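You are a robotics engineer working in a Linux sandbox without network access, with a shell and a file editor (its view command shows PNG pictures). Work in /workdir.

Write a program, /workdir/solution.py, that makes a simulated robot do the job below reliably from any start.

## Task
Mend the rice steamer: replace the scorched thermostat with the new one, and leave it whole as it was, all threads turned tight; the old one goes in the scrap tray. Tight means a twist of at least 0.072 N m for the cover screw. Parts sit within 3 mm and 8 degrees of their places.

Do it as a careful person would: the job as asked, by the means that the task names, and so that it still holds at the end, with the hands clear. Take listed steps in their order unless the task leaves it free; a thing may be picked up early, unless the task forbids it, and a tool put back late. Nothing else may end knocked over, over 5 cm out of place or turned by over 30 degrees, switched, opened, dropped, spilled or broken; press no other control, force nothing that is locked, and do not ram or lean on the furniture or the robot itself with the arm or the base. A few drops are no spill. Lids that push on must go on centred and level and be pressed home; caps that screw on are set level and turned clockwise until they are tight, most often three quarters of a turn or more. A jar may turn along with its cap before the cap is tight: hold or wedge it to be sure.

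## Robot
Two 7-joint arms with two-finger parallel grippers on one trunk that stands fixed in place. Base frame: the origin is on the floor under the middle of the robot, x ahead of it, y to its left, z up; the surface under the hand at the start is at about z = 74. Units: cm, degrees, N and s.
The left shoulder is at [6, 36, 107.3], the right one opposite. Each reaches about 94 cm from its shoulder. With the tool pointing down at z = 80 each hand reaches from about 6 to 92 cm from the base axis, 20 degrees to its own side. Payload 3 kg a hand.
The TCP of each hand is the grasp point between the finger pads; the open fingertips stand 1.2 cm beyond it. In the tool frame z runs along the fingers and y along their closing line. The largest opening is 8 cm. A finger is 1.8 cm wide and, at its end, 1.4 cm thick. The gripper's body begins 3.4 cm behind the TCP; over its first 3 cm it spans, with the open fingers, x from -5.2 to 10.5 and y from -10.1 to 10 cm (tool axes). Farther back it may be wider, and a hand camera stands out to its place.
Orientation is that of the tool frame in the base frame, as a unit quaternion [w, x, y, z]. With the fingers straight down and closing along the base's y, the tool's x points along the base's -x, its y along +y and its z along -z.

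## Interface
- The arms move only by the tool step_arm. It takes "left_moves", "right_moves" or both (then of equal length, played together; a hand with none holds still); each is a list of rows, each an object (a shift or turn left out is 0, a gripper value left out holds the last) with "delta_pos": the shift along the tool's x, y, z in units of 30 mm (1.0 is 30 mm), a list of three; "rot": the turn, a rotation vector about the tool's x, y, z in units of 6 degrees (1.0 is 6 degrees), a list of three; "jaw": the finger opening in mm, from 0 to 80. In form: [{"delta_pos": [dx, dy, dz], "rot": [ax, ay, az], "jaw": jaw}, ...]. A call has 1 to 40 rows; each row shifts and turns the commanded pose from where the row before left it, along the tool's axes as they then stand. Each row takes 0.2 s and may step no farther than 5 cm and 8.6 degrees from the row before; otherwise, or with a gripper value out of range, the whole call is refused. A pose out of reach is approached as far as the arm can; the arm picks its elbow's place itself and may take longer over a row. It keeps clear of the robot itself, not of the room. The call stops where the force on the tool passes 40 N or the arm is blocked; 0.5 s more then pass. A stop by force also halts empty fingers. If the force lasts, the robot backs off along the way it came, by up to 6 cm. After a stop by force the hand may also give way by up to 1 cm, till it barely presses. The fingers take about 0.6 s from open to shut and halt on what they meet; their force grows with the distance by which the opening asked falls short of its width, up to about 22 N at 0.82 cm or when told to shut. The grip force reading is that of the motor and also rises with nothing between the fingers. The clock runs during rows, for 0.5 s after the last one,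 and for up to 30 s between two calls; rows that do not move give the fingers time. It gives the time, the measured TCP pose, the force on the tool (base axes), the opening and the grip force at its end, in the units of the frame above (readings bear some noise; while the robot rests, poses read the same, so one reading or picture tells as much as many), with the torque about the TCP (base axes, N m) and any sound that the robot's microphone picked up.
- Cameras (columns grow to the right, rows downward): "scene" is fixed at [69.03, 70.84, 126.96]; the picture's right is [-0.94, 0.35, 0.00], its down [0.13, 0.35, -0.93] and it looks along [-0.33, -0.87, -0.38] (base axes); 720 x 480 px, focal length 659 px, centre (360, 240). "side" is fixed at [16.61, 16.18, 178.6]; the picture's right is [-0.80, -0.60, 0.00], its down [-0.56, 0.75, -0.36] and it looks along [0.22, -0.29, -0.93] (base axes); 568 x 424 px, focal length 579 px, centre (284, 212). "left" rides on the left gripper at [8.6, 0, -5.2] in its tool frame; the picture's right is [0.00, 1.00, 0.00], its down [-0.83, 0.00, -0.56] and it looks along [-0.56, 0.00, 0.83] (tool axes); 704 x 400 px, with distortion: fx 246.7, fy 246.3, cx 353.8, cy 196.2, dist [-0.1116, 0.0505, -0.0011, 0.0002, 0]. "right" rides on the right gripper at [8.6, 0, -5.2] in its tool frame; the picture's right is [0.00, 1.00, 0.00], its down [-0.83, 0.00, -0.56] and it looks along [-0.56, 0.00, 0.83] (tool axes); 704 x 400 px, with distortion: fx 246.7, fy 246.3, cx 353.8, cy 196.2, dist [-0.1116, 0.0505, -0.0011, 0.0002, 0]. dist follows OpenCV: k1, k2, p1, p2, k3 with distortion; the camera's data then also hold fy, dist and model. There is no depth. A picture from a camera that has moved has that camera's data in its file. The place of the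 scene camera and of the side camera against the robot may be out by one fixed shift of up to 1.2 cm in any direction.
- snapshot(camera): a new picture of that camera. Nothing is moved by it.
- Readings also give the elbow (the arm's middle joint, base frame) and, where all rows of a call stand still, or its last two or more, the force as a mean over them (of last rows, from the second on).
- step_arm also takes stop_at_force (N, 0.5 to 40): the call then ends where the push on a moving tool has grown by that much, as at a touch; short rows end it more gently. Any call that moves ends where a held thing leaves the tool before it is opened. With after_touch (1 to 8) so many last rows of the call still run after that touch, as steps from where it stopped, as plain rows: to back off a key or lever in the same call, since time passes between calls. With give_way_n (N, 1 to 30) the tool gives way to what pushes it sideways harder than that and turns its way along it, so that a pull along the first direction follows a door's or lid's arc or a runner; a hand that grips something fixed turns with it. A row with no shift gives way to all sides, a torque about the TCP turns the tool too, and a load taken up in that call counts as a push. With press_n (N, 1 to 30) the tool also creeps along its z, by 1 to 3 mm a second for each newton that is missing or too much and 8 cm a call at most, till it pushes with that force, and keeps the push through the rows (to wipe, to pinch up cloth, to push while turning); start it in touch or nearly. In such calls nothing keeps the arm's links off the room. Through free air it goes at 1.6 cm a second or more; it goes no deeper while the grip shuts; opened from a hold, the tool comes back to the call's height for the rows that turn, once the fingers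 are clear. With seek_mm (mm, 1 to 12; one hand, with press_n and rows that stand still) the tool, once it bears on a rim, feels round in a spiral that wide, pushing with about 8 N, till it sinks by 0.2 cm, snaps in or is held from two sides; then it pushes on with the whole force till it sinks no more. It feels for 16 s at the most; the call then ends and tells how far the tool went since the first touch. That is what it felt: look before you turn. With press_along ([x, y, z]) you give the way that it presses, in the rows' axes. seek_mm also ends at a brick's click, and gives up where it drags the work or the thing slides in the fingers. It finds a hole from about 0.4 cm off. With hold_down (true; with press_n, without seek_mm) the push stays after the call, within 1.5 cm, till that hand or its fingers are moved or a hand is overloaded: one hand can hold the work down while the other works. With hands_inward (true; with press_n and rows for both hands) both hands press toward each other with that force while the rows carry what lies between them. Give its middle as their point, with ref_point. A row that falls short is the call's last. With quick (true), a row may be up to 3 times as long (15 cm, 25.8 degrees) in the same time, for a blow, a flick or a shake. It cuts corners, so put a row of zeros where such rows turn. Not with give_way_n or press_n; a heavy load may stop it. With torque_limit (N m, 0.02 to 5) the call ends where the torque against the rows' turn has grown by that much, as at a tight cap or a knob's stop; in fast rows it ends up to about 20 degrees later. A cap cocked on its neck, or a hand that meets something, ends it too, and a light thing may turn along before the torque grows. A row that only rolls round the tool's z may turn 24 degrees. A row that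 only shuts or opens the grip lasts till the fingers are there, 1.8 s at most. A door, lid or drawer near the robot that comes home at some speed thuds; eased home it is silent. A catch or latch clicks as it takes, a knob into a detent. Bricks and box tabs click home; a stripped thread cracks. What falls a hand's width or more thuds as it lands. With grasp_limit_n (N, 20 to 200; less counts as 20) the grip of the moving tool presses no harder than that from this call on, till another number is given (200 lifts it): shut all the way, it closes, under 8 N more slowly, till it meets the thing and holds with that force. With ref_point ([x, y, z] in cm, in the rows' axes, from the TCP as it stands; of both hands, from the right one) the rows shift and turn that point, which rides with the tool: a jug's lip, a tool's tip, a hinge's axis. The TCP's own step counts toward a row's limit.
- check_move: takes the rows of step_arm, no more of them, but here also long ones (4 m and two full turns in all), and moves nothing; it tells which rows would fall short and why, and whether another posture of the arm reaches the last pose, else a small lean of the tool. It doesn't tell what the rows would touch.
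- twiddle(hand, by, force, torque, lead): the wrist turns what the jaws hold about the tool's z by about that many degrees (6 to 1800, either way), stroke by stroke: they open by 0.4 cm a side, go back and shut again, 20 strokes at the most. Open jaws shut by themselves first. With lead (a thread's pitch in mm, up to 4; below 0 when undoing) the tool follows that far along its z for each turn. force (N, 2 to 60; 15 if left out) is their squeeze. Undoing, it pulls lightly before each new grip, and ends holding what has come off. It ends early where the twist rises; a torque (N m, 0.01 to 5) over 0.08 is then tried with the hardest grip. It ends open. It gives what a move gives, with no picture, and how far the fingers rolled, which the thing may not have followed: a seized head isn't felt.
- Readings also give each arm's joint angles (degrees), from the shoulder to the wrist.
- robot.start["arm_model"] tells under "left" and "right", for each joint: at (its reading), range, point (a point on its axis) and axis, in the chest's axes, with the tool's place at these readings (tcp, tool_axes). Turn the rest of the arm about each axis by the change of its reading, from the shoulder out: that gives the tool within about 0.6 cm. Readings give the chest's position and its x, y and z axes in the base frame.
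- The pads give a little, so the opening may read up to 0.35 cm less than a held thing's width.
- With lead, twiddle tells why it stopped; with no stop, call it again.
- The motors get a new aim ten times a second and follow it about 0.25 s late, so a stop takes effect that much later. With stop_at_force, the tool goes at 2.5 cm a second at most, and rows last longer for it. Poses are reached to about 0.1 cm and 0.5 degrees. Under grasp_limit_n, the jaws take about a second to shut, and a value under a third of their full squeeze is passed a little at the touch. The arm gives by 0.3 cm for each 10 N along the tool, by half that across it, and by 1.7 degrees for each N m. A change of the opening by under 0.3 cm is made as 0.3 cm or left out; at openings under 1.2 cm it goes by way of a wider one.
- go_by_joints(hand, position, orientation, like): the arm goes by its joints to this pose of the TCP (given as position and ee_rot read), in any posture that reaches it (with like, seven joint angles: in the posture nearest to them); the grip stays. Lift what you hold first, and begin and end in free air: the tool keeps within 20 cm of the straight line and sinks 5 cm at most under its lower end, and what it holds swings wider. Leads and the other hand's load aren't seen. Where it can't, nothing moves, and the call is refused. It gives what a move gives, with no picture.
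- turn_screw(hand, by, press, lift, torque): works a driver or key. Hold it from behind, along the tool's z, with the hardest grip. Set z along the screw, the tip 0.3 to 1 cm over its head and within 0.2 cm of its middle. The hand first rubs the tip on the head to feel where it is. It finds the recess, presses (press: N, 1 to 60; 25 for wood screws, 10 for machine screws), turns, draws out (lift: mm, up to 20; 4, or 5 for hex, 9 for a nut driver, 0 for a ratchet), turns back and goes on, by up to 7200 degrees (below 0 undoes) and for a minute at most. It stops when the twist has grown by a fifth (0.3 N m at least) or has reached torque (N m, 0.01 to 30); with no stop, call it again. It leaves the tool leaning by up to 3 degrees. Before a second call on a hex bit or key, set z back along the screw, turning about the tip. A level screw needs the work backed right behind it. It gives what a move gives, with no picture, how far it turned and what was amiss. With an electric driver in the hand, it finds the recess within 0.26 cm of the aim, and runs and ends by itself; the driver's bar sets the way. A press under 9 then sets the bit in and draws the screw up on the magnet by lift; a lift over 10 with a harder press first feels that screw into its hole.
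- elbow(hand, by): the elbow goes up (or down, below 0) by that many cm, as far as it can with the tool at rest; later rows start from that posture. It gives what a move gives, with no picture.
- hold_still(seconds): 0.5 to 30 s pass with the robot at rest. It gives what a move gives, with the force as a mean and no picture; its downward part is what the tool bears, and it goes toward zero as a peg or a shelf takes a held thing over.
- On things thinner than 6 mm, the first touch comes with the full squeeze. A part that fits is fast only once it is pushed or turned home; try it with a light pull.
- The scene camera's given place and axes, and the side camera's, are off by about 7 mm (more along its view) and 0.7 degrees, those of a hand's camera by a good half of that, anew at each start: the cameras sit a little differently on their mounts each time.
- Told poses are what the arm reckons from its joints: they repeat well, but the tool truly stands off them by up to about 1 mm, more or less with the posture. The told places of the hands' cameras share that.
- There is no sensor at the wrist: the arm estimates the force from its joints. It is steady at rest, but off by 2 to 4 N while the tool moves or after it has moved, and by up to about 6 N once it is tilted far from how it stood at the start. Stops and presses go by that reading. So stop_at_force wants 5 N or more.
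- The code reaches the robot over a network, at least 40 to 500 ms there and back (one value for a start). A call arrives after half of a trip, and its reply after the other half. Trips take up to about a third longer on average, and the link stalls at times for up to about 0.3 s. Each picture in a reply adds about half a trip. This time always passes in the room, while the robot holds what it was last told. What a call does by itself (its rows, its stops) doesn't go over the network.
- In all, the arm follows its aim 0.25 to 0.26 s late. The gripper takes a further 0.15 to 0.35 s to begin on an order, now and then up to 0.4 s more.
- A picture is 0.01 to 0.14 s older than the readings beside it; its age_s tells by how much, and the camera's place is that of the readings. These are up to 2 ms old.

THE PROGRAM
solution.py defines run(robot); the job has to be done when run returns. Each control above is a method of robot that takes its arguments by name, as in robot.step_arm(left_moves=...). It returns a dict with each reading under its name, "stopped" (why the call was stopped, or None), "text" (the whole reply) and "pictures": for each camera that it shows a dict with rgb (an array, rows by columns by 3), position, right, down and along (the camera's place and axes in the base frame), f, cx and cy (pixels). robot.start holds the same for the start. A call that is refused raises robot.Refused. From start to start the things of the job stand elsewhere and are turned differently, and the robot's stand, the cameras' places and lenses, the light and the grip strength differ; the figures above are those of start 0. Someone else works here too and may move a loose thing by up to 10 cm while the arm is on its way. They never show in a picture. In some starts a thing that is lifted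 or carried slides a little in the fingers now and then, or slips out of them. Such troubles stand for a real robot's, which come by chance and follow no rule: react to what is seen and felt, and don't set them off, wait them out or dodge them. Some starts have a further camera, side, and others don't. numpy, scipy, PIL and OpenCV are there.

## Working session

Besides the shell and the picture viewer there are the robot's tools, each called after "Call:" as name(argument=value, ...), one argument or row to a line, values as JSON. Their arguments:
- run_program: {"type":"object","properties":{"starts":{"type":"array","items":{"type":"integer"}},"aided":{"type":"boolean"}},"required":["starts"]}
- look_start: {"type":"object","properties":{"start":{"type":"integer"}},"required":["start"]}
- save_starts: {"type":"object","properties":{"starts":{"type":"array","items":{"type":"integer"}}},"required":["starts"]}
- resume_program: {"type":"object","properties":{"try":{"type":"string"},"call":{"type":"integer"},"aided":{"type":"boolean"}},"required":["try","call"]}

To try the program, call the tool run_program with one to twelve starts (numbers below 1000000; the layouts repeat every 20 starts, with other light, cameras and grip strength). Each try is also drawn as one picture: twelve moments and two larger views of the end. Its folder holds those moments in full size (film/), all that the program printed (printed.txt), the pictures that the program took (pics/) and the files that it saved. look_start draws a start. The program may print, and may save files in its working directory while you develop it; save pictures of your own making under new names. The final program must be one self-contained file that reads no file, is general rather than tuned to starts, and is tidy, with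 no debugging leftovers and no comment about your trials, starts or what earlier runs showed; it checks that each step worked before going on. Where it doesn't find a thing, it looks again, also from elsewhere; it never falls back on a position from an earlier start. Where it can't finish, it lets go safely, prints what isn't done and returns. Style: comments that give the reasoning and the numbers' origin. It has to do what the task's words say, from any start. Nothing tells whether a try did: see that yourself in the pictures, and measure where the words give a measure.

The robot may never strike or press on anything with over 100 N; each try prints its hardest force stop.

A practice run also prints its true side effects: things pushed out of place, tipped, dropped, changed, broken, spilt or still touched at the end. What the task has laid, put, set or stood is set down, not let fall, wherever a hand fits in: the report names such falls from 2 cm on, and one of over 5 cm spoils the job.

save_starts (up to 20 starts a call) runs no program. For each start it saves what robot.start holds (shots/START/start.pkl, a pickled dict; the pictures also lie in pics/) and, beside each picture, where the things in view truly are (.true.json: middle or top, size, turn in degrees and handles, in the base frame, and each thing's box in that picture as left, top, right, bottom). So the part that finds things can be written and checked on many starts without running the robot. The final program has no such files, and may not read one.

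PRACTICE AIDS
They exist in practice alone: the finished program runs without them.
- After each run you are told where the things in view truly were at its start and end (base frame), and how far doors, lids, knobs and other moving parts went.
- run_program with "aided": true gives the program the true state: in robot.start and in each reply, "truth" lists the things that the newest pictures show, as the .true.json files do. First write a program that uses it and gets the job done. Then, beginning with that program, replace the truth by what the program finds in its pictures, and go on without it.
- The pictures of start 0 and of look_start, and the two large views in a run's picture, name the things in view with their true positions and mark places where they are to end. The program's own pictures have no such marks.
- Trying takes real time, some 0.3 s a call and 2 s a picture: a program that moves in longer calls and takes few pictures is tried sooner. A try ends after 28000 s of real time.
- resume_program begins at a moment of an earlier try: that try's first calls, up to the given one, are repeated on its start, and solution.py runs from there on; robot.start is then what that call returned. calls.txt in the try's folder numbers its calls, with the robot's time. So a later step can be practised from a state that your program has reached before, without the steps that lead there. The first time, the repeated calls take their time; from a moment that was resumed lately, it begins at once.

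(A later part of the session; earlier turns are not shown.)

```bash
cd /workdir && S='s/ J\[.*E\[[^]]*\]//; s/the commanded pose.*//; s/the force on the tool changed.*/touch/'; awk '/new thermostat slipped/{on=1} on' runs/033_start146/log.txt | grep -v LOOK | head -32 | sed -E "$S" | cut -c1-200; echo; awk '/STEP put_in/{on=1} on' runs/033_start148/log.txt | grep -v LOOK | head -16 | sed -E "$S" | cut -c1-200
```

```text
  743 PRINT Trying again: the new thermostat slipped out of the fingers.
  745     r put_in/pick/jaws n2 [57.84 13.4  17.86] y-0.2 F [-0.7 -1.3  0. ] Tz -0.07 gap 4.83    EXTRA head pan, tilt: [-0.5, 47.6]
  746     r pick/hover/travel n4 [57.84 13.4  17.86] y-0.2 F [-0.6 -1.4  0. ] Tz -0.07 gap 4.83    EXTRA head pan, tilt: [-0.5, 47.6]
  746   MISS new thermostat [57.83 13.4  10.  ] y-0.2 l0.0 moved 0.00 [0.44, 0.21, 0.44, 0.19, 0.14, 0.18, 0.08, 0.13, 0.11, 0.19, 0.19] 0.3s new th [57.9, 13.4, 87.1] y-104.0 t0
  749     r hover/find/travel n9 [61.38 13.33 27.55] y-0.3 F [-0.7 -0.3  0.2] Tz -0.14 gap 4.83    EXTRA head pan, tilt: [-0.5, 47.6]
  749 PRINT Trying again: the right hand was stopped on its way.
  750     r put_in/pick/jaws n2 [61.37 13.34 27.54] y-0.3 F [-0.6 -0.2  0.2] Tz -0.14 gap 4.83    EXTRA head pan, tilt: [-0.5, 47.6]
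  753     r pick/hover/travel n5 [57.86 13.36 22.11] y-0.2 F [-0.3 -0.7  0.4] Tz -0.18 gap 4.83    EXTRA head pan, tilt: [-0.5, 47.6]
  754     r hover/travel/move n4 [57.86 13.43 17.84] y-0.1 F [ 0.3  0.1 -0.5] Tz 0.01 gap 4.83    EXTRA head pan, tilt: [-0.5, 47.6]
  754   MISS new thermostat [57.83 13.4  10.  ] y-0.2 l0.0 moved 0.00 [0.44, 0.21, 0.44, 0.26, 0.12, 0.08, 0.15, 0.15, 0.21, 0.09, 0.15] 0.3s new th [57.9, 13.4, 87.1] y-104.0 t0
  757     r hover/find/travel n9 [61.44 13.26 27.62] y0.0 F [-0.3  0.5 -0.6] Tz 0.05 gap 4.83    EXTRA head pan, tilt: [-0.5, 47.6]
  757 PRINT Trying again: the right hand was stopped on its way.
  758     r put_in/pick/jaws n2 [61.42 13.24 27.55] y-0.1 F [-0.2  0.2 -0.8] Tz 0.04 gap 4.83    EXTRA head pan, tilt: [-0.5, 47.6]
  760     r pick/hover/travel n5 [57.87 13.41 21.97] y-0.3 F [ 0.6 -0.8  0. ] Tz -0.09 gap 4.83    EXTRA head pan, tilt: [-0.5, 47.6]
  762     r hover/travel/move n4 [57.8  13.4  17.86] y-0.1 F [ 0.7 -0.1 -0.3] Tz 0.01 gap 4.83    EXTRA head pan, tilt: [-0.5, 47.6]
  762   MISS new thermostat [57.83 13.4  10.  ] y-0.2 l0.0 moved 0.00 [0.46, 0.23, 0.46, 0.2, 0.12, 0.09, 0.18, 0.15, 0.16, 0.09, 0.18] 0.3s new th [57.9, 13.4, 87.1] y-104.0 t0
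  765     r hover/find/travel n9 [61.41 13.28 27.67] y-0.0 F [ 0.3 -0.2  0. ] Tz -0.16 gap 4.83    EXTRA head pan, tilt: [-0.5, 47.6]
  765 PRINT Stopped: the right hand was stopped on its way. Not done: seat the new thermostat; put back the spring; put back the lever; put back the cover; tighten the first screw; tighten the second 
  769     r make_way/park/travel n15 [ 54.92 -31.05  28.  ] y-0.2 F [-0.7 -0.4 -0.2] Tz -0.02 gap 4.83    EXTRA head pan, tilt: [-0.5, 47.6]
  771     l set_aside/set_down/travel n6 [46.61 45.49 21.99] y-0.1 F [ 1.4 -0.4 -0.2] Tz -0.08 gap 2.38  spring [46.7, 45.5, 96.4] y-90.0 t0  EXTRA head pan, tilt: [-0.5, 47.6]
  773     l set_down/travel/move n7 [46.71 45.62  3.9 ] y-0.1 F [0.5 0.4 0.4] Tz -0.07 gap 2.38  spring [46.8, 45.6, 78.3] y-90.0 t0  EXTRA head pan, tilt: [-0.5, 47.6]
  776     l set_aside/set_down/touch n23 [46.66 45.63  2.32] y-0.0 F [0.7 1.2 0.1] Tz -0.22 gap 2.38  spring [46.7, 45.6, 76.8] y-90.0 t4 STOP in row 1 touch
  777     l set_aside/set_down/touch n15 [46.68 45.62  2.3 ] y-0.0 F [0.3 0.9 0.4] Tz -0.21 gap 2.38  spring [46.7, 45.6, 76.8] y-90.0 t5 STOP in row 2 touch
  778     l set_aside/set_down/touch n15 [46.67 45.62  2.27] y-0.0 F [-0.1  1.2  0.5] Tz -0.23 gap 2.38  spring [46.7, 45.6, 76.8] y-90.0 t8 STOP in row 3 touch
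  780     l set_aside/set_down/touch n15 [46.63 45.64  2.26] y0.1 F [ 0.9  0.7 -0.3] Tz -0.2 gap 2.38  spring [46.7, 45.6, 76.7] y-90.0 t11 STOP in row 2 touch
  781     l set_down/release/jaws n2 [46.63 45.64  2.26] y0.1 F [ 0.9  0.8 -0.1] Tz -0.2 gap 3.17    EXTRA head pan, tilt: [-0.5, 47.6]
  783     l set_down/release/move n5 [46.66 45.61  7.68] y0.1 F [ 1.4  0.1 -1.9] Tz -0.27 gap 3.17    EXTRA head pan, tilt: [-0.5, 47.6]
  786     l clear_hands/park/travel n10 [55.05 44.16 27.99] y0.1 F [-0.2 -0.1 -0.3] Tz -0.18 gap 3.17    EXTRA head pan, tilt: [-0.5, 47.6]
  786 END elbow -0.0

  604 STEP put_in ['new thermostat'] floors 75.27 75.26
  606     r put_in/pick/jaws n2 [ 42.89 -11.86   8.24] y-0.2 F [ 0.8  0.1 -1.3] Tz -0.09 gap 4.83    EXTRA head pan, tilt: [-3.5, 49.7]
  609     r pick/hover/travel n11 [59.09 -5.9  21.91] y-15.2 F [-0.1 -0.4 -0.4] Tz -0.03 gap 4.83    EXTRA head pan, tilt: [-3.5, 49.7]
  611     r hover/travel/move n6 [59.07 -5.73  7.91] y-14.7 F [ 0.8 -0.4  0.4] Tz 0.11 gap 4.83    EXTRA head pan, tilt: [-3.5, 49.7]
  611   SPOT new thermostat [62.3   3.03  0.  ] y0.0 l0.0 moved 9.43 [0.01, 0.03, 0.03, 0.01, 0.02, 0.07, 0.07, 0.06, 0.8, 0.12, 0.05] 0.3s new th [62.4, 2.9, 77.1] y126.0 t0
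  615     r pick/hover/travel n16 [62.34  2.94 21.94] y135.0 F [0.5 0.3 0.6] Tz 0.07 gap 4.83    EXTRA head pan, tilt: [-3.5, 49.7]
  617     r travel/unwind/move n4 [62.3   2.91 27.06] y135.0 F [1.5 1.1 0.9] Tz -0.13 gap 4.83    EXTRA head pan, tilt: [-3.5, 49.7]
  618    UNWIND right [ -6.9  42.2  53.6  90.6 -36.4  65.8 -80.1] [  6.2  30.9  35.6  88.5 -18.8  66.5 -89.6] [62.33  2.91 27.05] None
  620     r hover/travel/move n7 [62.33  3.09 10.01] y135.1 F [ 0.4 -1.2  4.3] Tz 0.13 gap 4.83   STOP in row 6 the force on the tool passed its limit at 40 N (the readings are from EXTRA head pan, ti
  620 PRINT Trying again: the right hand was stopped on its way.
  621     r put_in/pick/jaws n2 [62.33  3.09 10.02] y135.1 F [ 0.4 -0.5  4.3] Tz 0.1 gap 4.83    EXTRA head pan, tilt: [-3.5, 49.7] / stops so far: 1, the hardest at 40 N
  622     r pick/hover/travel n4 [62.35  3.06 10.05] y135.0 F [1.1 0.5 5. ] Tz 0.04 gap 4.83    EXTRA head pan, tilt: [-3.5, 49.7] / stops so far: 1, the hardest at 40 N
  624     r hover/travel/move n3 [62.5   3.23  9.78] y135.7 F [ 2.3 -1.1  1.2] Tz -0.01 gap 4.83   STOP in row 3 the force on the tool passed its limit at 43 N (the readings are from EXTRA head pan, t
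  624 PRINT Trying again: the right hand was stopped on its way.
  625     r put_in/pick/jaws n2 [62.51  3.21  9.81] y135.7 F [ 1.6 -2.3  2.1] Tz 0.06 gap 4.83    EXTRA head pan, tilt: [-3.5, 49.7] / stops so far: 2, the hardest at 43 N
  626     r pick/hover/travel n4 [62.47  2.92  9.91] y134.5 F [ 2.7 -1.5  2.4] Tz -0.03 gap 4.83    EXTRA head pan, tilt: [-3.5, 49.7] / stops so far: 2, the hardest at 43 N
```

```bash
cd /workdir && ls && wc -l src/*.py && cat build.sh && cat dev/hooks.py && cat src/head.py
```

```text
build.sh
dev
pics
runs
shots
solution.py
src
start0
  186 src/arm.py
   87 src/head.py
  563 src/job.py
  226 src/see.py
   94 src/things.py
 1156 total
#!/bin/sh
cd /workdir && cat src/head.py src/see.py src/things.py src/arm.py src/job.py > solution.py
for f in "$@"; do cat dev/$f.py >> solution.py; done
python3 -m py_compile solution.py && rm -rf __pycache__ && wc -l solution.py


# ======== development hooks: logging only ========
import pickle, sys, time, traceback, builtins
np.set_printoptions(precision=2, suppress=True, linewidth=250)
_log = open('log.txt', 'w'); _S = {'t': 0, 'n': 0, 'truth': {}, 'tag': '', 'job': None, 'elbow': 99}
def L(*a):
    builtins.print('%5.0f' % _S['t'], *a, file=_log); _log.flush()
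def print(*a):
    L('PRINT', *a); builtins.print(*a)
KEYS = {'steamer': 'upturned', 'cover': 'bottom cover', 'lever': 'lever', 'spring': 'spring', 'old thermostat': 'scorched', 'new thermostat': 'new th', 'screwdriver': 'driver', 'scrap tray': 'scrap tray'}
def _note(r):
    if 'time_s' in r: _S['t'] = r['time_s']
    _S['now'] = [t for t in r.get('truth') or [] if 'centre' in t]
def _tr(key): return [t for t in _S.get('now', []) if key in t['name']]
def _show(*keys): return ' ; '.join('%s %s y%s t%s' % (k[:6], t['centre'], t['yaw'], t['tilt']) for k in keys for t in _tr(k))
def _P(T): return '%s y%.1f l%.1f' % (T[:3, 3], heading(T[:3, 0]), lean(T[:3, 2]))
def _who():
    return '/'.join([f.name for f in traceback.extract_stack()[:-2] if not f.name.startswith(('_', '<')) and f.name not in ('persist', 'run', 'go', 'play', 'look', 'refit')][-3:])
def _extra(r):
    x = [l for l in r['text'].split('\n') if l and not l.startswith(('time_s', 'left', 'right', 'chest', 'stopped', 'Stopped', 'truth'))]
    return 'EXTRA ' + ' / '.join(x)[:300] if x else ''
_play = Arm.play
def _play2(self, rows, **o):
    try: return _play(self, rows, **o)
    finally:
        r = self.reply; _note(r); e = self.read('elbow')[0]; _S['elbow'] = min(_S['elbow'], e)
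        keys = [KEYS[self.load.name]] if self.load and self.load.name != 'screwdriver' else ['screw'] if 'press_n' in o else []
        L('   ', self.side[0], _who(), 'n%d' % len(rows), self.p, 'y%.1f' % self.yaw, 'F', self.read('wrist_force'), 'Tz', self.read('torque')[2], 'gap', self.gap, 'J%s' % np.round(self.read('joint angles')[[0, 1, 2]]).astype(int), 'J7', self.read('joint angles')[6], 'E%s' % np.round(self.read('elbow')).astype(int), ('LEANT ' + r['text'].split('leant')[1][:40].replace('\n', ' ')) if 'leant' in r['text'] else '', _show(*keys), ('STOP ' + r['stopped'][8:16] + r['stopped'].split(':', 1)[-1][:70]) if r['stopped'] else '', _extra(r))
Arm.play = _play2
def _look(self):
    r = self.robot.snapshot(camera=self.side); _note(r); picture = r['pictures'][self.side]
    v = View(picture, self.lens_pose(picture) @ inv(self.seat), self.seat, self.mount, self.gap)
    _S['n'] += 1; pic = dict(picture); pic['png'] = cv2.imencode('.png', pic.pop('rgb'))[1]; job = _S['job']
    tag = 'v%03d_%s_%s_%s' % (_S['n'], self.side[0], _S['tag'], _who().split('/')[-1])
    pickle.dump({'pic': pic, 'side': self.side, 'tool': v.tool, 'seat': self.seat, 'mount': self.mount, 'gap': self.gap, 'floor': self.floor, 'hold': self.hold, 'load': self.load and self.load.name, 'truth': r.get('truth'),
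                 'things': {k: t.T for k, t in vars(job).items() if isinstance(t, Thing)}}, open(tag + '.pkl', 'wb'))
    L('   LOOK', tag, 'drift %.3f' % norm(v.tool[:3, 3] - self.p))
    return v
Arm.look = _look
_unwind = Arm.unwind
def _unwind2(self):
    q = self.read('joint angles'); _unwind(self)
    if abs(q[2] - q[0]) > 50: _note(self.reply); L('   UNWIND', self.side, q, self.read('joint angles'), self.p, self.reply['stopped'])
Arm.unwind = _unwind2
_fit = fit
def fit(views, shape, T, give, *a):
    out = _fit(views, shape, T, give, *a); w = _who()
    if 'spot' not in w: L('   FIT', w, _P(out[0]), 'q %.2f' % out[1], 'd', (inv(T) @ out[0])[:3, 3], rotvec((inv(T) @ out[0])[:3, :3]), out[2] if len(views) > 1 else '')
    else: _S.setdefault('qs', []).append(round(float(out[1]), 2))
    return out
_spot = Job.spot
def _spot2(self, arm, thing, radius):
    T0 = thing.T; _S['qs'] = []; t = time.process_time(); ok = _spot(self, arm, thing, radius)
    L('  SPOT' if ok else '  MISS', thing.name, _P(thing.T), 'moved %.2f' % norm(thing.p - T0[:3, 3]), _S['qs'], '%.1fs' % (time.process_time() - t), _show(KEYS.get(thing.name, '?')))
    return ok
Job.spot = _spot2
_aim = Job.set_tip
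def _aim2(self, screw, shift):
    tip = _aim(self, screw, shift); L('  AIM tip', tip, 'screw', carry(self.cover.T, screw.place), 'shift', shift[:2], 'cover yaw %.1f' % heading(self.cover.T[:3, 0])); return tip
Job.set_tip = _aim2
_depth = Job.level
def _depth2(self, screw, tip):
    d = _depth(self, screw, tip); L('  ENTER' if 'enter' in _who() else '  DEPTH', 'was %.2f now %.2f' % (screw.level, d)); return d
Job.level = _depth2
_persist = persist
def persist(step, *args):
    _S['job'] = step.__self__; _S['tag'] = step.__name__.replace('_', '-')
    L('STEP', step.__name__, [getattr(a, 'name', getattr(a, 'side', getattr(a, 'place', a))) for a in args], 'floors', step.__self__.left.floor, step.__self__.right.floor)
    return _persist(step, *args)
_run = run
def run(robot):
    _note(robot.start)
    try: _run(robot)
    except Exception:
        L(traceback.format_exc()); builtins.print(traceback.format_exc()[-900:])
    L('END elbow', _S['elbow'])
"""Mends the rice steamer: swaps its scorched thermostat for the new one.

The steamer stands upside down on a wooden board. Under its screwed cover lie, from the top, a
switch lever, a spring and the thermostat. Everything is located with the two hand cameras, and
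heights are confirmed by touch.

Poses are 4 x 4 matrices in the base frame (cm, degrees), but z counts from the top of the board.
"""
from collections import namedtuple
from contextlib import suppress

import cv2
import numpy as np
from numpy.linalg import inv, norm
from scipy.spatial.transform import Rotation


class Trouble(Exception):
    """The job cannot go on."""


class Mishap(Trouble):
    """A step went wrong in a way that starting it again may cure."""


# ---------------------------------------------------------------- geometry
UP = np.array([0.0, 0.0, 1.0])
DOWN = np.diag([-1.0, 1.0, -1.0])  # fingers straight down, closing along y


def turn(axis, degrees):
    return Rotation.from_euler(axis, degrees, degrees=True).as_matrix()


def rotvec(R):
    return Rotation.from_matrix(R).as_rotvec(degrees=True)


def rotmat(v):
    return Rotation.from_rotvec(v, degrees=True).as_matrix()


def wrap(degrees):
    return (degrees + 180.0) % 360.0 - 180.0


def heading(v):
    return np.degrees(np.arctan2(v[1], v[0]))


def lean(axis):
    return np.degrees(np.arccos(min(abs(axis[2]), 1.0)))


def at(p, z):
    return np.array([p[0], p[1], z])


def down(yaw):
    return turn("z", yaw) @ DOWN


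def pose(p=(0, 0, 0), R=np.eye(3)):
    return np.vstack([np.column_stack([R, p]), [0, 0, 0, 1]])


def nudge(d):
    return pose(d[:3], rotmat(d[3:]))


def raised(T, height):
    return pose(height * UP) @ T


def spins(T, step):
    """T turned about its own z in steps, all the way round."""
    return [T @ pose(R=turn("z", yaw)) for yaw in range(0, 360, step)]


def near(A, B, distance, angle):
    return norm(A[:3, 3] - B[:3, 3]) < distance and norm(rotvec(A[:3, :3].T @ B[:3, :3])) < angle


def carry(T, points):
    return np.asarray(points, float) @ T[:3, :3].T + T[:3, 3]
```

```bash
cd /workdir && cat src/see.py src/things.py
```

```text
# ---------------------------------------------------------------- seeing
# A thing's shape is a list of convex pieces. Each piece is a cloud of points and a tint: the way in
# which its colour differs from what surrounds it. A pose is found by pulling the pieces'
# outlines onto edges of that tint. Tints are ratios of colours, so light and cast drop out.
DARK = np.array([-1.0, -1.0, -1.0]) / 3
YELLOW = np.array([0.0, 1.5, -1.5])
GREEN = np.array([-1.0, 1.0, 0.0])
LEAF = np.array([-1.0, 0.5, -0.5])  # green against grey, whether lit or in shade
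STREAK = np.zeros(3)  # a thin line, dark in some lights and glinting in others
UNSEEN = None  # a piece that only hides others

Piece = namedtuple("Piece", "cloud tint hides weight", defaults=(False, 1.0))


def drum(radius, heights, x=0.0, y=0.0, sides=48):
    a = np.arange(sides) * 2 * np.pi / sides
    rings = np.broadcast_arrays(np.atleast_1d(radius), np.atleast_1d(heights))
    return np.vstack([np.column_stack([x + r * np.cos(a), y + r * np.sin(a), np.full(sides, z)])
                      for r, z in zip(*rings)])


def block(xs, ys, zs):
    return np.array([[x, y, z] for x in xs for y in ys for z in zs], float)


def moved(shape, T):
    return [piece._replace(cloud=carry(T, piece.cloud)) for piece in shape]


class View:
    """A hand camera's picture. `seat` is the camera's told pose in the tool frame, and `mount`
    the shift and turn from there to its true one."""

    def __init__(self, picture, tool, seat, mount, gap):
        self.rgb = cv2.GaussianBlur(picture["rgb"].astype(np.float32), (0, 0), 0.7)
        self.tool, self.seat, self.mount = tool, seat, mount
        self.focal = np.array([picture["f"], picture.get("fy", picture["f"])])
        self.centre = np.array([picture["cx"], picture["cy"]])
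        self.lens = picture.get("dist", np.zeros(5))
        self.clear = np.zeros(self.rgb.shape[:2], np.uint8)
        self.clear[3:-3, 3:-3] = 1
        for part in self.own_hand(gap):
            self.blank(self.clear, carry(tool, part))

    @staticmethod
    def own_hand(gap):
        """The gripper's body, fingertips and finger links, with a millimetre or two to spare."""
        yield block((-3.2, 3.2), np.linspace(-10, 10, 9), (-3.9,))
        for side in (-1, 1):
            yield block((-1.05, 1.05), side * (gap / 2 + np.array([-0.05, 1.55])), (1.3, -1.3))
            yield np.vstack([block((-1.05, 1.05), side * (gap / 2 + np.array([0.4, 1.6])), (-0.6,)),
                             block((-1.5, 1.5), side * (gap / 2 + np.array([0.3, 3.8])), (-4.2,))])

    def camera(self, mount=None):
        mount = self.mount if mount is None else mount
        return self.tool @ pose(self.seat[:3, 3] + mount[:3], rotmat(mount[3:]) @ self.seat[:3, :3])

    def flat(self, points, mount=None):
        """Where the points would lie in a picture without distortion, at unit focal length."""
        local = carry(inv(self.camera(mount)), points)
        return local[..., :2] / np.maximum(local[..., 2:], 0.1)

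    def pixels(self, points, mount=None):
        x, y = np.moveaxis(np.clip(self.flat(points, mount), -5, 5), -1, 0)
        k1, k2, p1, p2, k3 = self.lens
        r2 = x * x + y * y
        swell = 1 + r2 * (k1 + r2 * (k2 + r2 * k3))
        bent = [x * swell + 2 * p1 * x * y + p2 * (r2 + 2 * x * x),
                y * swell + 2 * p2 * x * y + p1 * (r2 + 2 * y * y)]
        return self.centre + self.focal * np.stack(bent, -1)

    def blank(self, mask, cloud):
        cv2.fillConvexPoly(mask, cv2.convexHull(np.round(self.pixels(cloud)).astype(np.int32)), 0)

    def hide(self, shape, T):
        """Leaves out the part of the picture that a held thing fills."""
        for piece in shape:
            self.blank(self.clear, carry(T, piece.cloud))
        self.clear = cv2.erode(self.clear, np.ones((5, 5), np.uint8))

    @staticmethod
    def sample(image, uv, mode=cv2.INTER_LINEAR):
        uv = np.clip(uv, -9, 9999).astype(np.float32)
        return cv2.remap(image, uv[..., 0], uv[..., 1], mode)

    def from_above(self, middle, half, cell):
        """The level square round `middle` as a map (rows along y): colours, and where it is in view."""
        steps = np.arange(-half, half + cell / 2, cell)
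        grid = middle + np.stack([*np.meshgrid(steps, steps), np.zeros((len(steps),) * 2)], -1)
        uv = self.pixels(grid)
        return grid, self.sample(self.rgb, uv), self.sample(self.clear, uv, cv2.INTER_NEAREST) > 0

    def outline(self, piece, T):
        """Points, about 3 px apart, on the piece's outline in this picture, and its outward normals."""
        cloud = carry(T, piece.cloud)
        flat = self.flat(cloud).astype(np.float32)
        ring = cv2.convexHull(flat, returnPoints=False)[:, 0]
        ring = np.append(ring, ring[0]) if len(ring) > 2 else ring
        run = np.append(0, np.cumsum(norm(np.diff(flat[ring], axis=0), axis=1))) * self.focal[0]
        count = int(np.clip(run[-1] / 3, 8, 300))
        marks = (np.arange(count) + 0.5) * run[-1] / count
        points, ahead = (np.column_stack([np.interp(marks + lead, run, c) for c in piece.cloud[ring].T])
                         for lead in (0, 0.2))
        along = self.pixels(carry(T, ahead)) - self.pixels(carry(T, points)) + 1e-9
        return points, along[:, ::-1] * [1, -1] / norm(along, axis=1, keepdims=True)

    def edges(self, shape, T, reach):
        """For each outline point in view: the best edge within `reach` px along its normal."""
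        eye = self.camera()[:3, 3]
        far = [norm(carry(T, piece.cloud.mean(0)) - eye) for piece in shape]
        rows = []
        for piece, own in zip(shape, far):
            if piece.tint is UNSEEN:
                continue
            points, normals = self.outline(piece, T)
            mask = self.clear.copy()
            for other, distance in zip(shape, far):
                if other.hides and distance < own:
                    self.blank(mask, carry(T, other.cloud))
            seen = self.sample(mask, self.pixels(carry(T, points))[None], cv2.INTER_NEAREST)[0] > 0
            rows.append(np.column_stack([points, normals, np.tile([*piece.tint, piece.weight], (len(points), 1))])[seen])
        points, normals, tints, weights = np.split(np.vstack(rows), [3, 5, 8], axis=1)
        if not len(points):
            return points, normals, normals, weights[:, 0], weights[:, 0]
        uv = self.pixels(carry(T, points))
        steps = np.arange(-np.ceil(reach) - 3, np.ceil(reach) + 3.1, 0.5)
        across = uv[:, None] + steps[:, None] * normals[:, None]
        profile = sum(self.sample(self.rgb, across + k * normals[:, None, ::-1] * [1, -1]) for k in (-1, 0, 1)) / 3
        profile /= profile.mean(1, keepdims=True) + 10  # the 10 keeps grain in the dark from counting
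        fall = np.einsum("nkc,nc->nk", profile[:, 4:-6] - profile[:, 6:-4], tints)
        ridge = np.abs((profile[:, :-10] + profile[:, 10:]) / 2 - profile[:, 5:-5]).mean(2)
        answer = np.where(tints.any(1, keepdims=True), fall, ridge)
        steps, inner = steps[6:-6], answer[:, 1:-1]
        peaks = np.where((inner >= answer[:, :-2]) & (inner >= answer[:, 2:]), np.maximum(inner, 0), 0)
        best = np.argmax(peaks * np.exp(-(steps / reach) ** 2), axis=1)
        index = np.arange(len(best))
        before, top, after = (answer[index, best + k] for k in range(3))
        offset = steps[best] + np.clip(0.25 * (after - before) / (2 * top - before - after + 1e-9), -0.25, 0.25)
        # Grain makes edges of 0.02 or so; from 0.08 on an edge counts in full.
        trust = np.clip((peaks[index, best] - 0.02) / 0.06, 0, 1)
        return points, normals, uv + offset[:, None] * normals, trust, weights[:, 0]


def fit(views, shape, T, give, reach=8.0, mount_give=np.zeros(6)):
    """Refines the pose T. `give` is how far it may be off along and about its own axes (cm, degrees).
    Returns the pose, the share of the outline that lies on edges, and the camera mount."""
    give, mount = np.append(give, mount_give).astype(float), views[0].mount
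    free = give > 0
    x = np.zeros(free.sum())

    def state(x):
        d = np.zeros(12)
        d[free] = x * give[free]
        return T @ nudge(d[:6]), mount + d[6:]

    def misses(x):
        now, seat = state(x)
        return np.concatenate([np.sum((view.pixels(carry(now, points), seat) - uv) * normals, axis=1)
                               for view, (points, normals, uv, _, _) in zip(views, found)])

    for span in np.geomspace(reach, 2.0, 6):
        found = [view.edges(shape, state(x)[0], span) for view in views]
        trust, weight = (np.concatenate([f[k] for f in found]) for k in (3, 4))
        if len(trust) < 12:
            return T, 0.0, mount
        for _ in range(3):
            miss = misses(x)
            slope = np.column_stack([(misses(x + 0.01 * e) - miss) / 0.01 for e in np.eye(len(x))])
            pull = slope.T * trust * weight / (1 + (3 * miss / span) ** 2)
            x = x - np.linalg.solve(pull @ slope + np.eye(len(x)), pull @ miss + x)
        for view in views:
            view.mount = state(x)[1]
    now, mount = state(x)
    # What is hidden doesn't count against a pose, unless that is over half of the outline.
    whole = sum(len(view.outline(piece, now)[0]) * piece.weight
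                for view in views for piece in shape if piece.tint is not UNSEEN)
    return now, np.sum(weight * trust * (np.abs(misses(x)) < 1.2)) / max(weight.sum(), whole / 2), mount


def search(view, shape, T, radius, yaws, count=6):
    """Rough poses within `radius` of T, best first. A sketch of the shape, as the camera would
    see it at each yaw, is laid over a map of the picture's local contrasts."""
    cloud = np.vstack([piece.cloud for piece in shape]) @ T[:3, :3].T
    size = norm(cloud[:, :2], axis=1).max() + 2.5
    cell, level = max(0.12, size / 50), np.median(cloud[:, 2])
    n, m = int(size / cell), int(radius / cell)
    middle = T[:3, 3] + level * UP
    grid, colours, seen = view.from_above(middle, (n + m) * cell, cell)

    logs, known = np.log(colours + 10), seen[..., None].astype(np.float32)
    logs -= 0.7 * logs.mean(2, keepdims=True)  # shade changes brightness far more than hue
    around = cv2.GaussianBlur(np.dstack([logs * known, known]), (0, 0), 0.9 / cell)
    field = (logs - around[..., :3] / (around[..., 3:] + 1e-6)) * known
    sight = middle - view.camera()[:3, 3]
    scores = []
    for yaw in yaws:
        sketch = np.zeros((2 * n + 1, 2 * n + 1, 3), np.float32)
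        for piece in shape:
            if piece.tint is not UNSEEN:
                points = piece.cloud @ (turn("z", yaw) @ T[:3, :3]).T - level * UP
                shadow = (points - points[:, 2:] * sight / sight[2])[:, :2] / cell + n
                hull = cv2.convexHull(np.round(8 * shadow).astype(np.int32))
                sketch += cv2.fillConvexPoly(np.zeros_like(sketch), hull, piece.tint.tolist(), shift=3)
        near = cv2.GaussianBlur(np.abs(sketch).sum(2), (0, 0), 0.5 / cell)
        clutter = cv2.matchTemplate((field ** 2).sum(2), near / near.sum(), cv2.TM_CCORR)
        scores.append(cv2.matchTemplate(field, sketch, cv2.TM_CCORR) / np.sqrt(clutter + 0.003))
    scores, away = np.array(scores), grid[n:-n, n:-n] - middle
    scores[:, norm(away, axis=2) > radius] = -np.inf
    poses = []
    for _ in range(count):
        k, i, j = np.unravel_index(np.argmax(scores), scores.shape)
        poses.append(pose(T[:3, 3] + away[i, j], turn("z", yaws[k]) @ T[:3, :3]))
        alike = np.abs(wrap(np.array(yaws) - yaws[k])) < 25
        scores[alike[:, None, None] & (norm(away - away[i, j], axis=2) < 1.5)] = -np.inf
    return poses


def refit(view, shape, T, give, good=0.6):
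    """Like fit, but starts afresh from either side while the outline is poorly met."""
    give = np.array(give, float)
    best = fit([view], shape, T, give)
    for d in [s * g for g in np.diag(give)[give > 0] for s in (0.7, -0.7)]:
        if best[1] >= good:
            break
        best = max(best, fit([view], shape, T @ nudge(d), give), key=lambda result: result[1])
    return best[:2]


# ---------------------------------------------------------------- the things
# Sizes were taken off pictures. Each thing has its own axes, with z up as it rests.
def rounded(half_x, half_y, corner, heights):
    return np.vstack([drum(corner, heights, x * (half_x - corner), y * (half_y - corner), 16)
                      for x in (-1, 1) for y in (-1, 1)])


def barrel(stations, radii, squareness=2.0):
    """A body along x whose cross-section is a circle, or a rounded square."""
    a = np.arange(32) * np.pi / 16
    section = np.column_stack([np.cos(a), np.sin(a)])
    section /= norm(section, squareness, axis=1, keepdims=True)
    return np.vstack([np.column_stack([np.full(32, x), r * section]) for x, r in zip(stations, radii)])


# Open steamer: origin in the middle of its rim, the lever's pivot post toward -x. The pieces are
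# the rim, the heating plate, the screw posts with their holes, and the guide pins.
RIM = 14.6
SCREWS = np.array([[0.0, 7.6, 0.0], [0.0, -7.6, 0.0]])
STEAMER = [Piece(drum(8.78, 0.0, sides=96), DARK),
           Piece(drum(9.22, 0.0, sides=96), -DARK, False, 0.3),
           Piece(drum(6.62, -4.1, sides=96), -DARK, False, 0.3),
           *(Piece(drum(0.65, 0.0, x, y), -DARK, False, 3.0) for x, y, _ in SCREWS),
           *(Piece(drum(0.22, 0.0, x, y), DARK, False, 2.0) for x, y, _ in SCREWS),
           *(Piece(drum(0.5, -0.05, -s, s), -DARK, False, 2.0) for s in (5.4, -5.4))]

# Cover: origin in the middle of its top face. Disc, knob, vent slots and feet.
KNOB = 1.5
COVER = [Piece(drum(9.2, (0.0, -0.3), sides=96), DARK),
         Piece(drum(2.05, (0.0, KNOB)), UNSEEN, True),
         *(Piece(block((3.0, 4.9), (0.0,), (0.0,)) @ turn("z", a), STREAK) for a in range(0, 360, 15)),
         *(Piece(drum((0.8, 0.78), (0.0, 1.32), s * x, s * y), DARK, True, 0.5)
           for x, y in ((-7.2, 2.02), (-6.22, -4.2)) for s in (1, -1))]

# Lever: origin in the middle of its underside, the hole for the thermostat's stem toward +x.
LEVER = [Piece(rounded(4.71, 0.9, 0.4, (0.0, 0.23)), YELLOW),
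         Piece(block((-2.25, 1.4), (-0.27, 0.27), (0.2, 1.2)), UNSEEN, True),
         *(Piece(drum(0.26, 0.1, x), -YELLOW, False, 2.0) for x in (-3.68, 3.3))]

# Thermostats and spring: origin in the middle of the underside. The new thermostat mirrors what
# is round it, but for its flat top, which is greyer than wood, and its green collar.
STEM = Piece(drum(0.28, (2.2, 3.9)), UNSEEN, True)
NEW = [Piece(drum(1.9, 1.8), -1.3 * YELLOW, False, 0.5), Piece(drum(0.97, (1.8, 2.1)), LEAF, True), STEM]
OLD = [Piece(drum(1.9, (0.8, 1.8)), DARK), Piece(drum(0.97, (1.8, 2.1)), GREEN, True, 0.5), STEM]
SPRING = [Piece(drum(1.2, (0.0, 1.2)), UNSEEN)]

# Driver: origin at the tip, which points along +x. Butt, grip, collar, shaft and blackened tip.
DRIVER = [Piece(barrel((-9.49, -9.29, -9.01, -8.56), (0.4, 1.09, 1.47, 1.6), 2.65), YELLOW, True),
          Piece(barrel((-8.56, -7.3, -6.34, -5.4), (1.6, 1.62, 1.54, 1.25), 2.65), DARK, True),
          Piece(barrel((-5.4, -4.48, -4.35), (1.25, 1.3, 1.23), 2.65), YELLOW, True),
          Piece(barrel((-4.35, -1.52), (0.27, 0.27)), UNSEEN, True),
          Piece(barrel((-1.52, -0.38, 0.0), (0.27, 0.27, 0.08)), DARK, True, 2.0)]

# The scrap tray, and the two battens that keep the cover's captive screws off the board.
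TRAY = [Piece(rounded(6.5, 5.5, 1.2, (0.0, 2.8)), -GREEN)]
BATTENS = [Piece(block((-5.5, 5.5), (y - 0.45, y + 0.45), (0.0, 0.9)), 2 * DARK) for y in (-5.5, 5.5)]

# What a hand must keep clear of, in the steamer's axes: its body, switch panel and handles.
BULK = [drum(9.3, 1.8), block((-11.4, -8.0), (-3.6, 3.6), (0.0,)), block((-2.8, 2.8), (-11.3, 11.3), (-9.0,))]

# A grip: the tool's pose in the thing's axes, the steps in which it may be turned about the
# thing's z, the opening on the way in, the thing's width, and the opening to ask for.
# Fingertips reach 1.2 cm past the TCP; the heights keep them just off what lies below.
Grip = namedtuple("Grip", "tool step jaw width ask", defaults=(0.0,))
ROUND = 15
BY_KNOB = Grip(pose((0, 0, 1.4), DOWN), ROUND, 5.6, 3.93)
BY_RIB = Grip(pose((-0.2, 0, 1.55), DOWN), 180, 1.6, 0.53)
BY_COILS = Grip(pose((0, 0, 1.37), DOWN), ROUND, 3.2, 2.36, 1.9)
BY_BODY = Grip(pose((0, 0, 2.38), DOWN), ROUND, 4.8, 3.68)
BY_SHAFT = Grip(pose((-1.85, 0, 0.44), turn("x", 180)), 360, 2.6, 0.53)
BY_HANDLE = Grip(pose((-7.4, 0, 0), turn("x", -90) @ turn("y", 90)), 360, 5.0, 3.1)


class Thing:
    """Something on the board, and the pose T in which it was last seen.

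    period: the turn after which it looks the same. sure: the share of its outline that must lie
    on edges for it to count as found. rest: how it lies on the board. seat: its pose in the
    steamer."""

    def __init__(self, name, shape, period, sure, grip=None, rest=pose(), seat=None):
        self.name, self.shape, self.period, self.sure = name, shape, period, sure
        self.grip, self.rest, self.seat = grip, rest, seat
        self.T = None

    @property
    def p(self):
        return self.T[:3, 3]

    @property
    def cloud(self):
        return np.vstack([piece.cloud for piece in self.shape])
```

```bash
cd /workdir && cat src/arm.py
```

```text
# ---------------------------------------------------------------- moving
SAFE = 22.0  # TCP height at which fingers and small loads pass over the steamer
HIGH = 27.0  # the same with the driver hanging from the hand
STILL = [{}, {}]  # the arm follows 0.25 s late and creeps a little longer


class Arm:
    def __init__(self, robot, side):
        self.robot, self.side, self.reply = robot, side, robot.start
        model = robot.start["arm_model"][side]
        self.wrist_range = np.array(model["range"][6], float) + [12, -12]
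        self.wrist_sense = np.sign(np.dot(model["axis"][6], model["tool_axes"][2]))
        self.shoulder = np.array(model["point"][0][:2])
        self.floor = 75.2  # the table at about 74 and the board on it; a touch refines this
        self.seat = inv(self.T) @ self.lens_pose(robot.start["pictures"][side])
        self.mount = np.zeros(6)
        self.load = self.hold = self.held_by = None  # the held thing, its pose in the tool, the grip

    def read(self, name):
        return np.array(self.reply[f"{self.side}_{name}"], float)

    @property
    def T(self):
        R = Rotation.from_quat(np.roll(self.read("ee_rot"), -1)).as_matrix()
        return pose(self.read("position") - self.floor * UP, R)

    @property
    def p(self):
        return self.T[:3, 3]

    @property
    def yaw(self):
        return heading(-self.T[:3, 0])

    @property
    def gap(self):
        return float(self.read("opening"))

    def lens_pose(self, picture):
        axes = np.column_stack([picture[k] for k in ("right", "down", "along")])
        return pose(picture["position"] - self.floor * UP, axes)

    def look(self):
        picture = self.robot.snapshot(camera=self.side)["pictures"][self.side]
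        return View(picture, self.lens_pose(picture) @ inv(self.seat), self.seat, self.mount, self.gap)

    def roll_room(self, target=None):
        """How far the wrist can roll about the tool's z, here or over a target: (least, most)."""
        room = np.sort((self.wrist_range - self.read("joint angles")[6]) * self.wrist_sense)
        if target is not None:
            room -= heading(target[:2] - self.shoulder) - heading(self.p[:2] - self.shoulder)
        return room.tolist()

    @staticmethod
    def roll_rows(angle, pace=22.0):
        n = int(abs(angle) / pace) + 1
        return [{"rot": [0, 0, angle / n / 6]} for _ in range(n)]

    @staticmethod
    def line_rows(A, B, pace=4.0):
        shift, spin = B[:3, 3] - A[:3, 3], rotvec(A[:3, :3].T @ B[:3, :3])
        n = int(max(norm(shift) / pace, norm(spin) / 8.0)) + 1
        return [{"delta_pos": (shift @ A[:3, :3] @ rotmat(spin * k / n) / n / 3).tolist(),
                 "rot": (spin / n / 6).tolist()} for k in range(n)]

    def play(self, rows, **options):
        """Runs the rows, and returns why they were stopped, if they were."""
        for i in range(0, len(rows), 40):
            self.reply = self.robot.step_arm(**{self.side + "_moves": rows[i:i + 40]}, **options)
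            if self.load and self.gap < self.held_by.width - 0.3:
                raise Mishap(f"the {self.unload().name} slipped out of the fingers")
            if self.reply["stopped"]:
                break
        return self.reply["stopped"]

    def go(self, rows, goal, **options):
        stopped = self.play(rows + STILL, **options)
        if stopped and "blocked" in stopped:  # an elbow that has swung out can meet a wall
            self.reply = self.robot.elbow(hand=self.side, by=30.0)
        if stopped or not near(self.T, goal, 0.8, 4.0):
            raise Mishap(f"the {self.side} hand was stopped on its way")

    def move(self, goal, pace=4.0, **options):
        self.go(self.line_rows(self.T, goal, pace), goal, **options)

    def settle(self, goal, tries=2):
        """Takes out the millimetre by which a move misses its end."""
        for _ in range(tries):
            if not near(self.T, goal, 0.04, 0.35):
                self.move(goal)

    def travel(self, goal, jaw=None, height=SAFE):
        """Up, round by the way for which the wrist has room, across and down."""
        start, end = self.T, goal[:3, 3]
        rel = start[:3, :3].T @ goal[:3, :3]
        roll = heading([rel[0, 0] + rel[1, 1], rel[1, 0] - rel[0, 1]])
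        least, most = self.roll_room(end)
        roll = min((roll, roll - 360, roll + 360), key=lambda r: max(least - r, r - most, 0) + abs(r) / 1e3)
        if abs(roll) < 20 and norm((end - self.p)[:2]) < 2.0:
            height = max(self.p[2], end[2])
        top, over = (raised(T, max(height - T[2, 3], 0)) for T in (start, goal))
        rows = self.line_rows(start, top)
        if abs(roll) >= 20:
            rows += self.roll_rows(roll)
            top = top @ pose(R=turn("z", roll))
        rows += self.line_rows(top, over)
        if jaw is not None:
            rows[0]["jaw"] = 10.0 * jaw
        self.go(rows, over)
        if height >= SAFE and lean(goal[:3, 2]) < 30.0:
            self.unwind()
        if abs(self.p[2] - end[2]) > 0.2:
            self.move(goal)

    def unwind(self):
        """The first and third joints nearly share an axis. Long moves can wind them against each
        other till the elbow swings out to the wall. The tool may sink 5 cm as they unwind."""
        joints = self.read("joint angles")
        if abs(joints[0] - joints[2]) > 50.0:
            joints[[0, 2]] = joints[[0, 2]].mean()
            self.move(raised(self.T, 5.0))
            with suppress(self.robot.Refused):
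                self.reply = self.robot.go_by_joints(hand=self.side, position=self.read("position").tolist(),
                                                     orientation=self.read("ee_rot").tolist(), like=joints.tolist())

    def park(self):
        """Out to the arm's own side, so far ahead that the upper arm stands upright: there are
        walls close behind the elbows and to the right of them."""
        goal = pose((55, 44 if self.side == "left" else -31, 28), down(self.yaw))
        if not near(self.T, goal, 2.0, 5.0):
            self.travel(goal, height=HIGH)

    def touch(self, goal, pace=0.2):
        """Creeps toward the goal. True if it met something on the way. The force reading can
        stop a move in free air, so a touch must come twice in the same place."""
        for _ in range(6):
            before = self.p
            if not self.play(self.line_rows(self.T, goal, pace) + STILL, stop_at_force=5.0):
                return False
            if norm(self.p - before) < 0.15:
                break
        return True

    def jaws(self, width):
        self.play([{"jaw": 10.0 * width}, {}])

    def close(self, grip):
        """A thing that sits in a recess cannot yield to the fingers: they meet it softly, and the
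        hand then follows them sideways. (Openings under 1.2 cm cannot be crept up on.)"""
        before = self.T
        if grip.width > 1.2:
            self.jaws(grip.width + 0.1)
        self.jaws(grip.ask)
        self.play([{"delta_pos": [0, carry(inv(before), self.p)[1] / 3, 0]}])

    def grasp(self, thing, grip, goal):
        """Goes in along the fingers to the goal, and takes hold."""
        start = self.T
        try:
            self.move(goal @ pose(-2.5 * UP), stop_at_force=12.0)
            self.settle(goal @ pose(-2.5 * UP), 1)
            self.move(goal, 0.5, stop_at_force=8.0)
            self.settle(goal, 1)
            self.close(grip)
            if abs(self.gap - grip.width) > 0.25:
                raise Mishap(f"the fingers did not close on the {thing.name}")
        except Mishap:
            self.jaws(grip.jaw)
            self.move(start, 2.0)
            raise
        # The pads centre the thing between them; along the other axes any miss stays.
        miss = carry(inv(self.T), goal[:3, 3]) * [1, 0, 1]
        self.load, self.hold, self.held_by = thing, pose(miss) @ inv(goal) @ thing.T, grip

    def unload(self):
        thing, self.load = self.load, None
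        thing.T = self.T @ self.hold
        return thing

    def release(self, back):
        """Opens and draws back along the fingers."""
        self.unload()
        self.jaws(self.held_by.jaw)
        self.move(self.T @ pose(-back * UP), 2.0)
```

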